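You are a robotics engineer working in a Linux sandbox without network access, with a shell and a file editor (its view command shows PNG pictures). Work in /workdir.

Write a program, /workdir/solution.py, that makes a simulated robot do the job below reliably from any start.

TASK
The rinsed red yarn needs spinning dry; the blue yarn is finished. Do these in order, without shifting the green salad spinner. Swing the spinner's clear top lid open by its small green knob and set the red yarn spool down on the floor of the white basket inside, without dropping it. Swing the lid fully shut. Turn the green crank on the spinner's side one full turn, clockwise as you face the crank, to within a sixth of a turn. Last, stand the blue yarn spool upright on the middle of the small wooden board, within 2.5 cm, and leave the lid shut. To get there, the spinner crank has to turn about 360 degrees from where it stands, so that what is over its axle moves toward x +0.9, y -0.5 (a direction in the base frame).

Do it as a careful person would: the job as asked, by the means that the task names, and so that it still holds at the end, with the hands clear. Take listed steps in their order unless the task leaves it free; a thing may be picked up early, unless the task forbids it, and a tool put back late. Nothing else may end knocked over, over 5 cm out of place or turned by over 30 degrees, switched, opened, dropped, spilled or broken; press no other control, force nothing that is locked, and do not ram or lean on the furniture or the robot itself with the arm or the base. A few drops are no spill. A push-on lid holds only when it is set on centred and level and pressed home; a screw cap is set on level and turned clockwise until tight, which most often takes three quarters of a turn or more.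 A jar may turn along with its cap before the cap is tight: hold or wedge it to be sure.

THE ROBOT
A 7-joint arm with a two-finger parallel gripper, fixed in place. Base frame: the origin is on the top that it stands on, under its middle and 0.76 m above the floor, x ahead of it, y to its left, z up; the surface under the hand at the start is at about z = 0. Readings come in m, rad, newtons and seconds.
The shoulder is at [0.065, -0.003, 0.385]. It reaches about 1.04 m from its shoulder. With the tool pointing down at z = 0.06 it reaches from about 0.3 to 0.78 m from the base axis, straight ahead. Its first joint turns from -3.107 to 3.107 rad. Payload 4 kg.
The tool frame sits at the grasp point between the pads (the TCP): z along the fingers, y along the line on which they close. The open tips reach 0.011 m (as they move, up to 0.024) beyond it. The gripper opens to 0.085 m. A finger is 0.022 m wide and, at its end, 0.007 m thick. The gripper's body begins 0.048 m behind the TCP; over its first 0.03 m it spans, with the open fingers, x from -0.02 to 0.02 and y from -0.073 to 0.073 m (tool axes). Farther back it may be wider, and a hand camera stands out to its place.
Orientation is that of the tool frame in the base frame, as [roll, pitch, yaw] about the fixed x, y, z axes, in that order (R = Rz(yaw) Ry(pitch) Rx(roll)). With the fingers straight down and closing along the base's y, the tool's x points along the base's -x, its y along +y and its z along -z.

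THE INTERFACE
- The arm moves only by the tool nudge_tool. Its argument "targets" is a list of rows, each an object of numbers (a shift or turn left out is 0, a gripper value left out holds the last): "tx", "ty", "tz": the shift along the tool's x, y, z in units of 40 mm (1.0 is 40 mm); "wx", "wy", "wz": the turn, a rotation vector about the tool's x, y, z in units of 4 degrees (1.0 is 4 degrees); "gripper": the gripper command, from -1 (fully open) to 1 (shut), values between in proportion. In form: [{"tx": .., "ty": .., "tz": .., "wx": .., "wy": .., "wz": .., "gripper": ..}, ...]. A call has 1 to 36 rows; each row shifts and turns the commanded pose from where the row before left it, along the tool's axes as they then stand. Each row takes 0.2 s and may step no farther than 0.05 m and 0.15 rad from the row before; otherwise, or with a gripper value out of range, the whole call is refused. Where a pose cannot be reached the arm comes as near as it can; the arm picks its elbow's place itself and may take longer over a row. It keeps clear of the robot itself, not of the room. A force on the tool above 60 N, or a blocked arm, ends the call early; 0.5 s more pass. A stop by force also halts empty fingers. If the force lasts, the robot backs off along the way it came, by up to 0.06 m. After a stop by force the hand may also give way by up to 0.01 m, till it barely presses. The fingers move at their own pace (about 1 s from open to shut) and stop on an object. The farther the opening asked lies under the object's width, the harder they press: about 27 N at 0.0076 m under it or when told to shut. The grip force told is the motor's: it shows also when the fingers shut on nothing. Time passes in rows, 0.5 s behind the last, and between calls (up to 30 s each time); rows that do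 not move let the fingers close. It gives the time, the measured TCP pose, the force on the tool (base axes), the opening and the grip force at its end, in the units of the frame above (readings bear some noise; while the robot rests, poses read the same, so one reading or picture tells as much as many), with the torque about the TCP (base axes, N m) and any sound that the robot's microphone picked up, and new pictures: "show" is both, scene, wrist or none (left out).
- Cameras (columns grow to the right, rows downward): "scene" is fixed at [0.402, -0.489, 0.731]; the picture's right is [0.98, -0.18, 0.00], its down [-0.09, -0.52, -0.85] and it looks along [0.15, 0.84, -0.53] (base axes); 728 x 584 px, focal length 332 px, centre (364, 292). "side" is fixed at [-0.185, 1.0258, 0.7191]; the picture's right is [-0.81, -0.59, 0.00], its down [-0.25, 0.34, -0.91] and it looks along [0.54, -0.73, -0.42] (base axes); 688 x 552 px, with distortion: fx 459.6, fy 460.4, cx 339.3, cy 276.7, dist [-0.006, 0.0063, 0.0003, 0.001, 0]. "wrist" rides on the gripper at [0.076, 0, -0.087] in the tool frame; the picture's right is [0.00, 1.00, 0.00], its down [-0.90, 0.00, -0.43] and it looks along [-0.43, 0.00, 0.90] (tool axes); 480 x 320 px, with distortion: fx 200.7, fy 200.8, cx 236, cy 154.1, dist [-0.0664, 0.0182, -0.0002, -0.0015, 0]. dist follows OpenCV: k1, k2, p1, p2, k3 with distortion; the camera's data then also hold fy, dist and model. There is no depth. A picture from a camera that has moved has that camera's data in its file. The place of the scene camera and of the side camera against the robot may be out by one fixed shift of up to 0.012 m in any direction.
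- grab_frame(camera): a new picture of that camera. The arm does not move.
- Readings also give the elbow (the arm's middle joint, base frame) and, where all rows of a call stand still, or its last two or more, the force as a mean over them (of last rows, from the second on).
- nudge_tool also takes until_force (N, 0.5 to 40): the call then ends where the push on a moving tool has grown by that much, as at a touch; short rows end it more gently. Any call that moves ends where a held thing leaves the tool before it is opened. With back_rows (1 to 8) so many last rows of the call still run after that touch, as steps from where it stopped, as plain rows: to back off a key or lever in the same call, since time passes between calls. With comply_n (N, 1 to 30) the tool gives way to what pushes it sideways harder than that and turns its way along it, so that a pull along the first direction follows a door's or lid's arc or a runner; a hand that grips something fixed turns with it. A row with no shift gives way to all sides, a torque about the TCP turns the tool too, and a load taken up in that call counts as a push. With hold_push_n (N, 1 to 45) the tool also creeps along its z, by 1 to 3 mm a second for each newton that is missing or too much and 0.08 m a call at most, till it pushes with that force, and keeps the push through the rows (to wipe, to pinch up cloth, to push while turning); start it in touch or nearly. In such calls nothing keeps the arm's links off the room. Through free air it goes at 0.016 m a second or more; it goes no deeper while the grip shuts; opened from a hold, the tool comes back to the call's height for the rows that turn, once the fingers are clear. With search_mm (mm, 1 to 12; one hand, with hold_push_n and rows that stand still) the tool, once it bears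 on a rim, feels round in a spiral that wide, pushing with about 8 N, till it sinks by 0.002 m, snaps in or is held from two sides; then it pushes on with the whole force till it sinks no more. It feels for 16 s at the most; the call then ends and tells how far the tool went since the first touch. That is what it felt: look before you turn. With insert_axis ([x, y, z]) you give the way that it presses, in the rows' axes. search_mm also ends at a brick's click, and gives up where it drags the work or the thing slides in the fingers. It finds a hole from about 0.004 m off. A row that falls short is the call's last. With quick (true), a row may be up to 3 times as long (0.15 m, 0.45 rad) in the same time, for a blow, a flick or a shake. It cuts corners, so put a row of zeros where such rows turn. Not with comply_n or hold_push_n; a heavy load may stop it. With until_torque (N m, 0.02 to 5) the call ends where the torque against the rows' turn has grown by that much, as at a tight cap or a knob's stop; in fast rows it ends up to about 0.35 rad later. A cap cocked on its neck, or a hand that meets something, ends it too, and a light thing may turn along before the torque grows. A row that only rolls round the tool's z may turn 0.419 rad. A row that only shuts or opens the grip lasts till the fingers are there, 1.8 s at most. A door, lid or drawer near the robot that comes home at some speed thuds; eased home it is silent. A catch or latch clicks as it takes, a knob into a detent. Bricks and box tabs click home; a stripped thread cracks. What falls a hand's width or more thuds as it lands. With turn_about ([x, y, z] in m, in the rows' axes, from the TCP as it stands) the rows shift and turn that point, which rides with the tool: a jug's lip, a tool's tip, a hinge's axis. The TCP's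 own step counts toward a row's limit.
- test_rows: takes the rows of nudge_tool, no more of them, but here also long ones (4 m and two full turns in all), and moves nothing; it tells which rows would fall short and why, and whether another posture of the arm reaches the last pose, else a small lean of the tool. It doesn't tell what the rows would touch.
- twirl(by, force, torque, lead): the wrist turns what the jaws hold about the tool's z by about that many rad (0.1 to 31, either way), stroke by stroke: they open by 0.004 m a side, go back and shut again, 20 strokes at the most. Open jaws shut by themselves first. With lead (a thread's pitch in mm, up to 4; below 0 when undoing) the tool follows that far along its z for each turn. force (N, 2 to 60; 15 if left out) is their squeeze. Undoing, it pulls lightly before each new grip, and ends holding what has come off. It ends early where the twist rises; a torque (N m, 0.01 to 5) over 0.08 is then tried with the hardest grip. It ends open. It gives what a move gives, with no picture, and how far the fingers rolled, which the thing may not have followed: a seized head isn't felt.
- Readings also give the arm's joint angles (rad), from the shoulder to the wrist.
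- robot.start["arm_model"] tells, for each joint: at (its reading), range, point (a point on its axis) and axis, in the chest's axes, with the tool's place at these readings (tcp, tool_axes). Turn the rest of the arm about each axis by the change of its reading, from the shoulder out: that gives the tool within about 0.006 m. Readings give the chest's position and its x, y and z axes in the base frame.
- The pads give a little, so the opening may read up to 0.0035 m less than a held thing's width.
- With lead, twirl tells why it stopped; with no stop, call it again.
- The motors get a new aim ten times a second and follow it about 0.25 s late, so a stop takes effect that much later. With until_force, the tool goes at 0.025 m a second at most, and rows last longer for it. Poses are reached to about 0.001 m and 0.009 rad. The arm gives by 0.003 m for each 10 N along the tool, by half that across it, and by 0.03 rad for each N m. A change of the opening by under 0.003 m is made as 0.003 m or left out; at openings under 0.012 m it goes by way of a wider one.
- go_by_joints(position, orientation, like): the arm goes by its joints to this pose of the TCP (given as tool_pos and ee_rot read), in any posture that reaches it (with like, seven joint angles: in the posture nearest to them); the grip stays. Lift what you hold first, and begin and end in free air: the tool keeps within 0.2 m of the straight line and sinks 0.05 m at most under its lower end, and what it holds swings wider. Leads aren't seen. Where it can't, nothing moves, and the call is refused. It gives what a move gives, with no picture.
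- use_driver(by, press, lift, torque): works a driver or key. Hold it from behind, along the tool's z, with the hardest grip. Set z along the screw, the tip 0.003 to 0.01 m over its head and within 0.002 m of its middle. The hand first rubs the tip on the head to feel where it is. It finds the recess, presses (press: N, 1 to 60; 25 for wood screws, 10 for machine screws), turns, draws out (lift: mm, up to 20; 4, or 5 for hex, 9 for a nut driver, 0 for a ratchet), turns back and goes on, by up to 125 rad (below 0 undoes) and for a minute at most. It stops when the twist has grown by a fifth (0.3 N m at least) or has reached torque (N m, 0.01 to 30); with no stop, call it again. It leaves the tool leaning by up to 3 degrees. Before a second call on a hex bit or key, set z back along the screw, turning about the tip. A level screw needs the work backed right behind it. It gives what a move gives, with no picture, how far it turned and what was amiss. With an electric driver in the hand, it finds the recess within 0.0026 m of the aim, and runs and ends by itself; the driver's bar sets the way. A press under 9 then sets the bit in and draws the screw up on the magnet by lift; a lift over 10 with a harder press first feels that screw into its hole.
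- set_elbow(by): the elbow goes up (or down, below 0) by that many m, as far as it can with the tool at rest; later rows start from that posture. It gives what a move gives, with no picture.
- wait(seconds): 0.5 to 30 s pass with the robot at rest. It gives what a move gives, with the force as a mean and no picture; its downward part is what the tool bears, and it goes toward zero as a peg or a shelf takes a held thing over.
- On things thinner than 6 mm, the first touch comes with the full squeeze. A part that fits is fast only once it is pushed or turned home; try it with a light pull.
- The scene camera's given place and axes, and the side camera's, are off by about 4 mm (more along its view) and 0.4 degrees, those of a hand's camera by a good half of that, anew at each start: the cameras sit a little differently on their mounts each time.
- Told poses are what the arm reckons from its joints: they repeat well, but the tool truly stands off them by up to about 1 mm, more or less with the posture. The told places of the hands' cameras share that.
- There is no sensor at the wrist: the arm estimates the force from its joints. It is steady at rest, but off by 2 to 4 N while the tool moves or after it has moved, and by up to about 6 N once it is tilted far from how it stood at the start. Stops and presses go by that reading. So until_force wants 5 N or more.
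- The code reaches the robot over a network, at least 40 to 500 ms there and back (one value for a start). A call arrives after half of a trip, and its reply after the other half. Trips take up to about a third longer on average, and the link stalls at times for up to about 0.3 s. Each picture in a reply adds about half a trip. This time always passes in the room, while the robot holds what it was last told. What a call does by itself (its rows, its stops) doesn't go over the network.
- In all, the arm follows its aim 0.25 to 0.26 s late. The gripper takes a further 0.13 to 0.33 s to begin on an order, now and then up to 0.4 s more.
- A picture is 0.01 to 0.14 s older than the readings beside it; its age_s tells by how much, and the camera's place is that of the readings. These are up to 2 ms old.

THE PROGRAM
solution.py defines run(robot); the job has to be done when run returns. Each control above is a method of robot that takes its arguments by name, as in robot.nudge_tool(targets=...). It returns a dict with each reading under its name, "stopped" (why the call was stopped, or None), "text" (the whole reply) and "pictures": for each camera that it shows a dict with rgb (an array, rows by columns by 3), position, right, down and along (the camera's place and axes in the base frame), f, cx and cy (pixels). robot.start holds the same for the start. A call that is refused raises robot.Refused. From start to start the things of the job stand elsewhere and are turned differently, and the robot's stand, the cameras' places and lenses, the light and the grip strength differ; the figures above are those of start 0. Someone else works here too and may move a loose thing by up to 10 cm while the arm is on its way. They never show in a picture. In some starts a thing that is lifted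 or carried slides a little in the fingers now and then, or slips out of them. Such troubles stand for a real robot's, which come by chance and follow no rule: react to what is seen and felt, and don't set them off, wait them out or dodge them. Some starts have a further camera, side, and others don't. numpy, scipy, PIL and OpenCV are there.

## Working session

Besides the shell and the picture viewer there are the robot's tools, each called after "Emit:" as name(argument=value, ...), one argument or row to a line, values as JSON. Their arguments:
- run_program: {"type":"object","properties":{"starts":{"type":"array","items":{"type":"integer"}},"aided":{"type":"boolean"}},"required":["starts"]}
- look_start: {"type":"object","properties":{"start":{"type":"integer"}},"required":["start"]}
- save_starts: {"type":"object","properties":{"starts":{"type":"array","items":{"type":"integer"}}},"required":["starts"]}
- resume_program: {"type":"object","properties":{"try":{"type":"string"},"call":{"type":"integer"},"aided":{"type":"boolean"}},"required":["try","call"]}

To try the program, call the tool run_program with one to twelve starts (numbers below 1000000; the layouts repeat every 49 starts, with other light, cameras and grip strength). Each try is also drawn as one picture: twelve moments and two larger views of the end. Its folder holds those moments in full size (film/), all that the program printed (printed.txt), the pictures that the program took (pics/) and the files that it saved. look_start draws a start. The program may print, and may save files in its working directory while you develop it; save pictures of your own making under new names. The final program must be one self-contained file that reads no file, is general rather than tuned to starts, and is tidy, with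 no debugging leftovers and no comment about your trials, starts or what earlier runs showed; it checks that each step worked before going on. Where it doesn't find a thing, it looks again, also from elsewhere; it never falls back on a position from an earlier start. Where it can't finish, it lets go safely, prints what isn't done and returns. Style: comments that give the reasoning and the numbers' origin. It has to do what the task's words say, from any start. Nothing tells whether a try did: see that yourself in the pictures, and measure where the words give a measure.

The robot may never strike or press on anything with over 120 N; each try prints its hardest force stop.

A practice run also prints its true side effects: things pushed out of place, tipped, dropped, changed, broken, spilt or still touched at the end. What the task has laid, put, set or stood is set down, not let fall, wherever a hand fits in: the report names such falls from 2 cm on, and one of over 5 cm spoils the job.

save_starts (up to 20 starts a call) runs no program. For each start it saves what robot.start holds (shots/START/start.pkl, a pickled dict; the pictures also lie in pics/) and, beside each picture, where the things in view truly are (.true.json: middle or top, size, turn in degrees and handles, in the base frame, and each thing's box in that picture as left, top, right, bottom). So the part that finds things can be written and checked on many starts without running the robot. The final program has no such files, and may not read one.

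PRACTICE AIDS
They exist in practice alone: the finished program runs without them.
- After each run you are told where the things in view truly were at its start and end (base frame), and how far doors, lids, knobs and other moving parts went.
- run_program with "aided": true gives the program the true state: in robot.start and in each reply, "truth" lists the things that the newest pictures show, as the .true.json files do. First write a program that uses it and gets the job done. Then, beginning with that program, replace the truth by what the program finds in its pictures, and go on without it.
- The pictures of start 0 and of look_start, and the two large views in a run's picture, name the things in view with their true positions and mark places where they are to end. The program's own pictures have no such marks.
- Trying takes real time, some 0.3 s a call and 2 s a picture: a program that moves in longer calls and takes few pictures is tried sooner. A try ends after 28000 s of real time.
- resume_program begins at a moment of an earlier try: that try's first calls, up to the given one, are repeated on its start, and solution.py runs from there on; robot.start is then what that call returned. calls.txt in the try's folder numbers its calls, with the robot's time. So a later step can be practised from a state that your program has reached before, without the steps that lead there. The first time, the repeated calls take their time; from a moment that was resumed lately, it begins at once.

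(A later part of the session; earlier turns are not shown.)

```bash
cd /workdir && cat src/p5_eyes.py src/p6_find.py
```

```text
# --------------------------------------------------------------------------------------- seeing

# Each colour's hue, and how far off it a pixel no longer counts, in degrees.  The table and the
# basket are nearly grey: their chroma stays under FAINT (of 255), that of the things is above.
HUES = {"green": (102, 45), "wood": (34, 24), "red": (358, 20), "blue": (218, 24)}
FAINT = 18.0
# What a pixel shows that shows no part: the background, the arm, or it lies off the picture.
BACKGROUND, ARM, NOWHERE = -1, -2, -3


def sample(image, pixels, order):
    return map_coordinates(image, [pixels[..., 1], pixels[..., 0]], order=order, cval=NOWHERE)


def shape(name, pose, lid, crank):
    """The convex parts of a thing, each with its colour and its corners in the base frame."""
    if name == "board":
        corner = 0.012
        middles = box(*((corner - half, half - corner) for half in BOARD_HALF), (0, BOARD_TOP))
        parts = {"board": ("wood", pose, (middles[:, None] + ring(corner, 0, 8)).reshape(-1, 3))}
    elif name == "spinner":
        parts = {
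            "bowl": ("green", pose, np.vstack([ring(0.109, 0.0145), ring(0.1264, 0.106)])),
            "wall": ("white", pose, cylinder(WALL_RADIUS, 0.106, RIM_HEIGHT)),
            "hinge": ("green", pose, box((-0.03, 0.03), (0.127, 0.141), (0.201, 0.249))),
            "gear": ("green", pose, box((0.12, 0.14), (-0.024, 0.024), (0.072, 0.112))),
            "knob": ("green", pose @ knob_pose(lid), cylinder(KNOB_RADIUS, -KNOB_LENGTH, 0)),
            "handle": ("green", pose @ handle_pose(crank),
                       cylinder(HANDLE_RADIUS, -HANDLE_LENGTH, 0))}
    else:
        flange = cylinder(SPOOL_RADIUS, SPOOL_HALF - FLANGE, SPOOL_HALF)
        yarn = cylinder(YARN_RADIUS, FLANGE - SPOOL_HALF, SPOOL_HALF - FLANGE)
        parts = {"top": ("wood", pose, flange), "foot": ("wood", pose, -flange),
                 "yarn": (name.split()[0], pose, yarn)}
    return {part: (colour, place(at, corners)) for part, (colour, at, corners) in parts.items()}


class View:
    """A picture with its camera, and the spheres of the arm as it stood."""

    BALL = box(*[(-1, 0.001, 1)] * 3) / norm(box(*[(-1, 0.001, 1)] * 3))[:, None]
    COMPASS = ring(1, 0, 8)[:, :2].T

    def __init__(self, camera, picture, spheres):
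        self.camera, self.picture = camera, picture
        self.told = self.pose = camera_pose(picture)
        self.arm = spheres[:, None, :3] + spheres[:, None, 3:] * self.BALL
        rgb = cv2.GaussianBlur(picture["rgb"].astype(np.float32), (0, 0), 0.6)
        hue, chroma = cv2.cvtColor(rgb, cv2.COLOR_RGB2HSV)[..., 0], np.ptp(rgb, axis=2)
        self.strength = {
            colour: chroma * np.clip(2 - 2 * abs((hue - own + 180) % 360 - 180) / width, 0, 1)
            for colour, (own, width) in HUES.items()}
        # The table's darkest channel stays under 60, and the basket is twice as bright or more.
        self.strength["white"] = FAINT * (rgb.min(2) / 60).clip(0, 2)

    def project(self, points):
        picture, p = self.picture, local(self.pose, points)
        x, y = np.moveaxis(p[..., :2] / np.maximum(p[..., 2:], 0.005), -1, 0).clip(-5, 5)
        k1, k2, p1, p2, k3 = picture.get("dist", np.zeros(5))
        r2 = np.minimum(x * x + y * y, 4)           # the lens model holds only near the picture
        scale = 1 + r2 * (k1 + r2 * (k2 + r2 * k3)) + 2 * (p1 * y + p2 * x)
        fx, fy = picture["f"], picture.get("fy", picture["f"])
        return np.stack([picture["cx"] + fx * (x * scale + p2 * r2),
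                         picture["cy"] + fy * (y * scale + p1 * r2)], -1)

    def shows(self, colour, pixels):
        """From 0 to 1, how surely these pixels have the colour."""
        return np.clip(sample(self.strength[colour], pixels, 0) / FAINT - 1, 0, 1)

    def contrast(self, colour, corners):
        """The share of a part's outline that has the colour inside and not outside."""
        pixels = self.project(corners)
        rim = np.take_along_axis(pixels, (pixels @ self.COMPASS).argmax(-2)[..., None], -2)
        middle = rim.mean(-2, keepdims=True)
        rim = np.concatenate([rim, (rim + np.roll(rim, 1, -2)) / 2], -2) - middle
        # Big parts are probed 0.018 from their outline, small ones by a third of their size.
        step = min(0.3, 0.018 / norm(corners - corners.mean(-2, keepdims=True)).max()) * rim
        return (self.shows(colour, middle + rim - step)
                * (1 - self.shows(colour, middle + rim + step))).mean(-1)

    def paint(self, parts):
        """The number of the part that each pixel should show."""
        canvas = np.full(self.picture["rgb"].shape[:2], BACKGROUND, np.float32)
        bodies = [*enumerate(corners for _, corners in parts), *((ARM, ball) for ball in self.arm)]
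        for number, corners in sorted(bodies, key=lambda b: -norm(b[1] - origin(self.pose)).max()):
            if local(self.pose, corners)[:, 2].min() > 0.005:
                hull = cv2.convexHull(self.project(corners).round().astype(np.int32))
                cv2.fillConvexPoly(canvas, hull, number)
        return canvas

    def veiled(self, points, spinner, lid):
        """Which points are seen through the lid or the basket's wall; both may wash out colours."""
        def crossing(pose):
            p = local(pose @ slide(Z, RIM_HEIGHT), np.vstack([origin(self.pose), points]))
            share = p[0, 2] / (p[0, 2] - p[1:, 2:])
            return np.where(p[0, 2] * p[1:, 2] < 0, norm(p[0] + share * (p[1:] - p[0])), np.inf)

        in_basket = from_cylinder(local(spinner, points), BASKET_RADIUS, 0, RIM_HEIGHT) < 0
        return ((crossing(spinner @ swing(HINGE, lid)) < WALL_RADIUS)
                | in_basket & (crossing(spinner) > BASKET_RADIUS))

    def edges(self, parts, count, reach, spinner, lid):
        """For each of the first parts, the edges within reach (pixels) of its free outline.

        Gives the outline's points as weights of the corners, their normals, where along each the
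        edge lies, and how many points of the outline should have been seen.
        """
        canvas, found = self.paint(parts), []
        for number, (colour, corners) in enumerate(parts[:count]):
            pixels = self.project(corners)
            hull = cv2.convexHull(pixels.astype(np.float32), returnPoints=False)[:, 0]
            sides = pixels[np.roll(hull, -1)] - pixels[hull]
            ends = np.cumsum(norm(sides) + 1e-6)
            along = np.linspace(0, ends[-1], int(np.clip(ends[-1] / 3, 12, 80)), endpoint=False)
            k = np.searchsorted(ends, along)
            left = ((ends[k] - along) / (norm(sides[k]) + 1e-6))[:, None]
            own = np.eye(len(corners))
            weights = left * own[hull[k]] + (1 - left) * own[np.roll(hull, -1)[k]]
            normals = sides[k, ::-1] * [1, -1] / (norm(sides[k])[:, None] + 1e-6)
            outline = self.project(weights @ corners)

            def across(image, offsets, order):
                return sample(image, outline[:, None] + offsets[:, None] * normals[:, None], order)

            inner, outer = across(canvas, np.array([-2, 3]), 0).T
            alike = [n for n, (other, _) in enumerate(parts) if other == colour]
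            free = (inner == number) & ~np.isin(outer, alike + [ARM, NOWHERE]) & (colour in HUES)
            offsets = np.arange(-reach - 2, reach + 2.1, 0.5)
            f = across(self.strength.get(colour, canvas), offsets, 1)
            # The steepest fall of the colour, placed between the samples by a parabola.
            fall = f[:, 2:-6] + f[:, 3:-5] - f[:, 5:-3] - f[:, 6:-2]
            row, peak = np.arange(len(f)), fall[:, 1:-1].argmax(1) + 1
            before, top, after = (fall[row, peak + i] for i in (-1, 0, 1))
            shifted = (after - before) / np.maximum(4 * top - 2 * before - 2 * after, 1e-6)
            good = (free & (top >= np.maximum(before, after)) & (f.min(1) >= 0)
                    & (f[row, peak] > FAINT) & (f[row, peak + 8] < 0.5 * f[row, peak]))
            at = (outline * normals).sum(1) + offsets[4] + 0.5 * (peak + shifted)
            due = good | free & ~self.veiled(weights @ corners, spinner, lid)
            found.append((weights[good], normals[good], at[good], due.sum()))
        return found
Sighting = namedtuple("Sighting", "pose lid crank errors met due close")
# Points of an outline lie 3 pixels apart; fewer than so many may meet an edge by chance.
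FEW = 15


def confirmed(sighting):
    """Whether enough of the outlines has met an edge.

    Hinge and gear are often seen through the basket or against the bowl, and a spool's foot is a
    sliver, so these are not asked for.  Yarn is soft-edged and may glare.
    """
    met, due = sighting.met, sighting.due
    shares = {"bowl": 0.45, "knob": 0.5, "handle": 0.5, "board": 0.6, "top": 0.4, "yarn": 0.3}
    asked = [part for part in met if part in shares]
    return (all(met[part] >= shares[part] * due[part] - 3 for part in asked)
            and sum(met[part] for part in asked) >= max(FEW, 0.55 * sum(due[p] for p in asked)))


def correct(views, errors):
    """Puts each view's camera off its told pose by that camera's shift and rotation vector."""
    for view in views:
        view.pose = view.told @ twist(errors[view.camera])


class Eyes:
    """Keeps the world's things where the pictures show them."""

    # How far a guess may be off: by shifts and turns in the thing's axes, and at lid and crank.
    UNKNOWN = np.array([0.03, 0.03, 0.03, 0, 0, 0.1, 0, 0.04])
    FLAT = np.array([0.005, 0.005, 0, 0, 0, 0.03, 0.02, 0.04])
    UPRIGHT = np.array([0.005, 0.005, 0, 0, 0, 0, 0, 0])
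    LYING = np.array([0, 0.005, 0.005, 0.1, 0, 0, 0, 0])
    IN_HAND = np.array([0.005, 0.005, 0.005, 0.1, 0.1, 0, 0, 0])
    # How far the cameras sit off their told poses, by the robot's description.
    WRIST_OFF, FIXED_OFF = np.repeat([0.0025, 0.25 * DEG], 3), np.repeat([0.01, 0.4 * DEG], 3)
    # The spinner calibrates the fixed cameras only near itself; elsewhere they may be 3 px off.
    FIXED_AIM = np.array([0, 0, 0, 0.3, 0.3, 0]) * DEG

    def __init__(self, world, hand):
        self.world, self.hand = world, hand
        pictures = hand.robot.start["pictures"]
        self.errors = {camera: np.zeros(6) for camera in pictures}
        self.mount = np.linalg.inv(hand.pose) @ camera_pose(pictures["wrist"])

    def views(self, pictures):
        spheres = self.world.arm.spheres(self.hand.q, self.hand.opening)
        return [View(camera, picture, spheres) for camera, picture in pictures.items()]

    def look(self, *cameras):
        return self.views(self.hand.pictures(*(cameras or self.errors)))

    def fit(self, name, views, guess, spread, calibrating=False):
        """Moves a thing and the cameras until the thing's outlines lie on the edges.

        The guess is its pose with the angles of lid and crank.  The sighting also tells for each
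        part how many points of the outline have met an edge, of how many that should be in sight,
        and how many of all these the wrist camera has given.
        """
        world, (pose, lid, crank) = self.world, guess
        others = [part for other, at in world.things.items() if other != name
                  for part in shape(other, at, world.lid, world.crank).values()]
        wrist, fixed = ((self.WRIST_OFF, self.FIXED_OFF) if calibrating
                        else (np.zeros(6), self.FIXED_AIM * (name != "spinner")))
        spread = np.concatenate([spread] + [wrist if c == "wrist" else fixed for c in self.errors])
        first = np.concatenate([np.zeros(8), *self.errors.values()])
        likeliest, scales = first * (not calibrating), np.diag(spread)[:, spread > 0]

        def state(x):
            x = likeliest + scales @ x
            errors = dict(zip(self.errors, x[8:].reshape(-1, 6)))
            correct(views, errors)
            return pose @ twist(x[:6]), lid + x[6], crank + x[7], errors

        def misses(x):
            parts = shape(name, *state(x)[:3]).values()
            return [[(view.project(weights @ corners) * normals).sum(1) - at
                     for (_, corners), (weights, normals, at, _) in zip(parts, found)]
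                    for view, found in zip(views, edges)]

        def residuals(x):
            # Edges are good to about half a pixel; Cauchy's loss lets go of those of other things.
            miss = np.concatenate([miss for view in misses(x) for miss in view]) / 0.5
            return np.r_[x, np.sign(miss) * np.sqrt(np.log1p(miss ** 2))]

        x = np.linalg.pinv(scales) @ (first - likeliest)
        # A loose thing last seen from afar may be 0.02 off, which is 20 pixels from close by.
        spinner, farthest = (pose, ()) if name == "spinner" else (world.spinner, (20,))
        for reach in (*farthest, 8, 4, 2.5, 2.5):
            parts = shape(name, *state(x)[:3])
            edges = [view.edges([*parts.values(), *others], len(parts), reach, spinner, lid)
                     for view in views]
            x = least_squares(residuals, x, max_nfev=12).x
        met = np.array([[(abs(miss) < 1.5).sum() for miss in view] for view in misses(x)])
        due = np.sum([[part[3] for part in found] for found in edges], 0)
        return Sighting(*state(x), dict(zip(parts, met.sum(0))), dict(zip(parts, due)),
                        met[[view.camera == "wrist" for view in views]].sum())

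    def search(self, name, views, middle, radius):
        """The likeliest pose of a thing at rest within the radius, from its colours alone."""
        world = self.world
        correct(views, self.errors)

        def pose(x, y, z, yaw, tipped):
            if "spinner" in world.things:
                return world.resting(name, x, y, yaw, tipped > 0)
            return shift(np.stack([x, y, z], -1)) @ turn(Z, yaw)

        def contrast(columns, *wanted):
            parts = shape(name, pose(*columns)[:, 0], world.lid, world.crank)
            return np.array([[view.contrast(*parts[part]) for view in views]
                             for part in wanted or parts])

        def together(*columns):
            # The logarithm asks for each part, so that a flange alone does not make a spool.
            wanted = ("bowl", "wall") if name == "spinner" else ()
            return -np.log(0.2 + contrast(columns, *wanted).sum(1)).sum(0)

        def sharply(*columns):
            return -(contrast(columns, "bowl", "hinge", "knob", "handle") ** 2).sum((0, 1))

        # Until the spinner is found, the table may be at any height at which the arm can work.
        heights = (world.table,) * 2 if "spinner" in world.things else (-0.4, 0.5)
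        low = np.array([*middle[:2] - radius, heights[0], -np.pi, -1])
        high = np.array([*middle[:2] + radius, heights[1], np.pi, 1 if "spool" in name else -1])
        choice, _ = search(together, low, high, int(40000 * radius), (0.3, 0.3, 0.3, 3, 0))
        if name == "spinner":
            # Bowl and wall give the place to within 0.06; the small parts then give the turn.
            slack = np.array([0.06, 0.06, 0.06, 7, 0])
            choice, _ = search(sharply, np.maximum(low, choice - slack),
                               np.minimum(high, choice + slack), 20000)
        return pose(*choice[:, None])[0]

    def angles(self, views):
        """The likeliest angles of lid and crank; one that is hidden stays as it is believed."""
        world, steps = self.world, np.linspace(-1, 1, 181)
        lid, crank = (0.5 + steps / 2) * 95 * DEG, world.crank + steps * np.pi
        parts = shape("spinner", world.spinner, lid, crank)

        def likeliest(part, angles, believed):
            score = sum(view.contrast(*parts[part]) ** 2 for view in views)
            return angles[(score - 0.1 * abs(angles - believed)).argmax()]

        return likeliest("knob", lid, world.lid), likeliest("handle", crank, world.crank)

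    def guesses(self, name, views):
        world = self.world
        if name in world.things:
            pose = world.settled(name, world.things[name])
            yield pose, world.lid, world.crank
            if name == "spinner":
                yield pose, *self.angles(views)
            yield self.search(name, views, origin(pose), 0.2), world.lid, world.crank
        yield self.search(name, views, np.zeros(3), 1.1), world.lid, world.crank

    def accept(self, name, sighting):
        if confirmed(sighting):
            self.world.things[name] = sighting.pose
            self.world.lid, self.world.crank = sighting.lid, sighting.crank
        return confirmed(sighting)

    def find(self, name, views, slack=0):
        """Brings a thing's pose up to date; tells whether the views confirm it.

        Unless the wrist camera has seen it, a change by less than slack is taken for noise.
        """
        for number, guess in enumerate(self.guesses(name, views)):
            lying = guess[0][2, 2] < 0.5
            spread = self.FLAT if "spool" not in name else self.LYING if lying else self.UPRIGHT
            sighting = self.fit(name, views, guess, spread)
            as_before = number == 0 and name in self.world.things
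            if as_before and sighting.close < FEW and near(guess[0], sighting.pose, slack, 0.1):
                sighting = sighting._replace(pose=guess[0])
            # The spools differ only by their yarn, so one at a new place has to show some of it.
            doubtful = "spool" in name and not as_before and sighting.met["yarn"] < FEW / 2
            if not doubtful and self.accept(name, sighting):
                return True
            if as_before and sum(sighting.due.values()) < FEW:
                break                   # its place is out of sight, so nothing says it has moved
        return False

    def calibrate(self, views):
        """Fits the spinner and, by it, how the cameras really sit; tells whether that worked."""
        world = self.world
        pose = (world.spinner if "spinner" in world.things
                else self.search("spinner", views, np.zeros(3), 1.1))
        sighting = self.fit("spinner", views, (pose, 0, world.crank), self.UNKNOWN, True)
        if confirmed(sighting):
            self.errors = sighting.errors
        return self.accept("spinner", sighting)
```

```bash
cd /workdir && cat src/p7_job.py
```

```text
# -------------------------------------------------------------------------------------- the job

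# The task allows 60 degrees; from close by the pictures give the crank's angle to within 2.
CRANK_LEEWAY = 57
# The force reading wanders by up to 4 N; three times as much is surely a touch.
TOUCH = 12


class Job:
    """The steps.  Each starts from what the pictures show, so that it can be tried again."""

    def __init__(self, robot):
        self.hand, self.world = Hand(robot), World(Arm(robot.start))
        self.eyes = Eyes(self.world, self.hand)
        self.loose = ["board", "red spool", "blue spool"]       # what to keep an eye on
        self.carried = self.taken_from = None                   # a spool's name, and its old place
        self.slipped = False
        self.home = self.crank_end = None

    @property
    def plan(self):
        return Planner(self.world, self.hand.q)

    def travel(self, pose, q):
        route = self.world.route(self.hand.q, q, self.hand.opening)
        self.moved(self.hand.go(self.world.arm, route, pose))

    def moved(self, arrived):
        """Checks a motion: that a carried spool is still there, and that the arm got through."""
        if self.carried and not self.hand.holds(2 * SPOOL_RADIUS, 0.008):
            self.slipped = True
            raise Setback(f"the {self.release()} has slipped out of the fingers")
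        need(arrived, f"the arm stopped short ({self.hand.reply['stopped'] or 'out of reach'})")

    def release(self):
        name = self.carried
        self.world.things[name] = self.hand.pose @ self.world.held
        self.carried = self.world.held = None
        self.hand.grip(FULL_OPENING)
        return name

    def approach(self, make_plan, landmark):
        """Goes to where a plan begins and looks from there; if things have moved, plans anew."""
        for _ in range(4):
            plan = make_plan()
            self.travel(plan.way()[0], plan.q)
            layout = self.world.layout()
            if not self.see(landmark):
                self.inspect(landmark)
                if not self.world.differs(layout):
                    self.travel(plan.way()[0], plan.q)
            way = plan.way()
            if near(self.hand.pose, way[0], 0.015, 0.12) and not self.world.differs(layout):
                return way, plan.outcome
        raise Setback("things do not stay in their places")

    # Looking.

    def see(self, wanted):
        """Updates all things from new pictures; tells whether the one wanted is confirmed."""
        views, world = self.eyes.look(), self.world
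        if self.carried:
            guess = self.hand.pose @ world.held, world.lid, world.crank
            sighting = self.eyes.fit(self.carried, views, guess, Eyes.IN_HAND)
            if confirmed(sighting):
                world.held = np.linalg.inv(self.hand.pose) @ sighting.pose
            world.things[self.carried] = self.hand.pose @ world.held    # it hides what is behind
        # The fixed cameras are calibrated by the spinner; other things they place only to 0.02.
        seen = [name for name in ["spinner", *self.loose] if name != self.carried
                and self.eyes.find(name, views, 0 if name == "spinner" else 0.02)]
        world.things.pop(self.carried, None)
        return wanted in seen

    def viewpoints(self, name, distance, count):
        """Takes the wrist camera to so many different views of a thing, pausing at each."""
        # The spinner's height shows only from well aside; yarn glares when seen from above, but
        # the basket's rim hides a spool's middle from 50 degrees on.
        lift, slant = (LID_TOP, 50 * DEG) if name == "spinner" else (0, 40 * DEG)
        target, earlier = origin(self.world.things[name]) + lift * Z, []
        for _ in range(count):
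            pose, q = self.plan.look(self.eyes.mount, target, distance, slant, earlier)
            self.travel(pose, q)
            earlier.append(pose)
            yield

    def lookouts(self):
        """Takes the wrist camera high over the middle and both sides of the table."""
        if "spinner" not in self.world.things:
            rise = max(0, 0.62 - origin(self.hand.pose)[2])
            self.moved(self.hand.follow([above(self.hand.pose, rise)], 0.02))
        for azimuth in (0, 0.8, -0.8):
            q = np.array([azimuth, 0, 0, 0.9, 0, 1.7, 0])
            self.travel(self.world.arm.pose(q), q)
            yield

    def inspect(self, name):
        """Finds a thing from close by: where it was last, else from all over the table."""
        def close_by():
            return name in self.world.things and any(
                self.see(name) for _ in self.viewpoints(name, 0.3, 2))

        around = self.viewpoints("spinner", 0.5, 2)
        need(close_by() or any(self.see(name) and close_by()
                               for _ in itertools.chain(self.lookouts(), around)),
             f"the {name} is nowhere to be seen")

    def check(self, name):
        """Makes sure of where a thing is: from here if it shows, else from close by."""
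        if not self.see(name):
            self.inspect(name)

    def survey(self):
        """Finds the things, and calibrates the cameras by the spinner, seen from four sides."""
        eyes, views = self.eyes, self.eyes.look()
        self.world.things.pop("spinner", None)
        if not eyes.calibrate(views):
            need(any(eyes.calibrate(views := views + eyes.look("wrist")) for _ in self.lookouts()),
                 "the spinner is nowhere to be seen")
        for name in self.loose:
            eyes.find(name, views)
        for _ in self.viewpoints("spinner", 0.3, 4):
            views += eyes.look()
            need(eyes.calibrate(views), "the views of the spinner do not agree")
        self.home, self.crank_end = self.world.spinner, self.world.crank + 360 * DEG
        for name in self.loose:
            if not eyes.find(name, views):
                self.inspect(name)

    # Lid and crank.

    def swing(self, lever, make_plan):
        """One stroke: grips the lever, swings it and withdraws."""
        hand = self.hand
        hand.grip(lever.passing)
        way, goal = self.approach(make_plan, "spinner")
        try:
            self.moved(hand.follow(way[:2], 0.01, until_force=TOUCH))
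            hand.grip(lever.width - 0.008)
            need(hand.holds(lever.width), f"the fingers have missed the {lever.name}")
            # The last steps are ever shorter, to ease the lid home.
            ease = line(way[-2], way[-1], 17)[[8, 12, 14, 15, 16]]
            self.moved(hand.follow([*way[2:-1], *ease], 0.015, way[1]))
            setattr(self.world, lever.moves, goal)
        finally:
            hand.grip(lever.passing)
            hand.follow([back(hand.pose, PART_BACK)], 0.015)

    def swing_lid(self, opening_it):
        def there():
            return self.world.lid > LID_STAYS if opening_it else self.world.lid < 3 * DEG

        if not there():
            self.swing(KNOB, lambda: self.plan.lid(opening_it))
        self.check("spinner")
        need(there(), f"the lid stands at {self.world.lid / DEG:.0f} degrees")

    def turn_crank(self):
        def next_stroke():
            # The hand never moves the spinner this far, so someone else has given it a new place.
            if not near(self.home, self.world.spinner, 0.03, 0.25):
                self.home = self.world.spinner
            return self.plan.crank(self.home, self.crank_end)

        def left():
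            return (self.crank_end - self.world.crank) / DEG

        for _ in range(30):
            if left() < 10:
                break
            try:
                self.swing(HANDLE, next_stroke)
            except NoRoom:
                if left() > CRANK_LEEWAY:
                    raise
                break
        self.check("spinner")
        need(abs(left()) < CRANK_LEEWAY, f"the crank has {left():.0f} degrees to go")

    # Spools.

    def pick(self, name, stand):
        hand, world = self.hand, self.world
        hand.grip(FULL_OPENING)
        way, held = self.approach(lambda: self.plan.pick(name, stand()), name)
        if hand.follow(way, 0.01, until_force=TOUCH):
            hand.grip(0)
        if not hand.holds(2 * SPOOL_RADIUS, 0.008):
            hand.grip(FULL_OPENING)
            hand.follow([back(hand.pose, SPOOL_BACK)], 0.015)
            raise Setback(f"the fingers have missed the {name}")
        upright = world.settled(name, shift(origin(world.things.pop(name))))
        self.carried, self.taken_from, world.held = name, origin(upright) - SPOOL_HALF * Z, held
        self.moved(hand.follow([above(way[-1], 0.08)], 0.012))

    def put(self, stand, landmark):
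        """Sets the carried spool down, after a look at the stand and at how the spool hangs."""
        hand = self.hand
        (top, pose), _ = self.approach(lambda: self.plan.put(self.carried, stand), landmark)
        if not hand.follow([top, above(pose, 0.025)], 0.01, until_force=TOUCH):
            self.moved(hand.follow([top], 0.01))
            raise Setback("something is in the way of the spool")
        # The lightest stop may come from the reading's noise, so an early one is tested once more.
        for force in (7, 10):
            hand.follow([above(pose, -0.012)], 0.002, until_force=force)
            self.moved(True)
            if origin(hand.pose)[2] < origin(pose)[2] + 0.004:
                break
        self.release()
        self.moved(hand.follow([back(hand.pose, SPOOL_BACK)], 0.015))

    def put_back(self):
        if self.carried:
            self.put(lambda: Stand(self.taken_from, 0.02, 0.08), "spinner")

    def off_stand(self, name, stand):
        """How far a spool's middle is from where it belongs, sideways and in height."""
        miss = origin(self.world.things[name]) - stand.point - SPOOL_HALF * Z
        return norm(miss[:2]), abs(miss[2])

    def fetch(self, name, stand, in_place):
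        """Picks a spool up unless it is in its place; if it fell there, it is tried once more."""
        if not self.carried:
            self.inspect(name)
            fell, self.slipped = self.slipped, False
            if fell or not in_place():
                self.pick(name, stand)

    def load_red(self):
        def basket():
            need(self.world.lid > LID_STAYS, "the lid has not stayed open")
            return Stand(origin(self.world.spinner) + BASKET_FLOOR * Z, 0.025, 0.15)

        def inside():
            aside, height = self.off_stand("red spool", basket())
            return aside < BASKET_RADIUS and height < 0.03

        if self.world.lid < LID_STAYS:
            self.put_back()
            self.swing_lid(True)
        self.fetch("red spool", basket, inside)
        if self.carried:
            self.put(basket, "spinner")
            self.check("red spool")
        need(inside(), "the red spool is not in the basket")
        self.loose.remove("red spool")

    def stand_blue(self):
        def board():
            return Stand(origin(self.world.things["board"]) + BOARD_TOP * Z, 0, 0.08)

        def standing():
            # The task allows 0.025, which leaves 0.01 for the pictures' error.
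            aside, height = self.off_stand("blue spool", board())
            return aside < 0.015 and height < 0.007

        self.fetch("blue spool", board, standing)
        if self.carried:
            self.put(board, "board")
            self.inspect("blue spool")
        need(standing(), "the blue spool does not stand on the middle of the board")

    def let_go(self):
        """Stands a carried spool back where it was taken; failing that, lowers it where it is."""
        try:
            self.put_back()
        except Setback:
            if self.carried:
                self.hand.follow([above(self.hand.pose, -0.6)], 0.005, until_force=TOUCH)
                self.release()
                self.hand.follow([back(self.hand.pose, SPOOL_BACK)], 0.015)


def run(robot):
    job = Job(robot)
    steps = [("find the things", job.survey),
             ("open the lid", lambda: job.swing_lid(True)),
             ("set the red spool into the basket", job.load_red),
             ("shut the lid", lambda: job.swing_lid(False)),
             ("turn the crank", job.turn_crank),
             ("stand the blue spool on the board", job.stand_blue)]
    for number, (what, step) in enumerate(steps):
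        for _ in range(5):
            try:
                step()
                break
            except (Setback, robot.Refused) as why:
                print(f"Trying to {what}: {why}.")
        else:
            job.let_go()
            print("Not done: " + "; ".join(what for what, _ in steps[number:]) + ".")
            return
    print("All done.")
```

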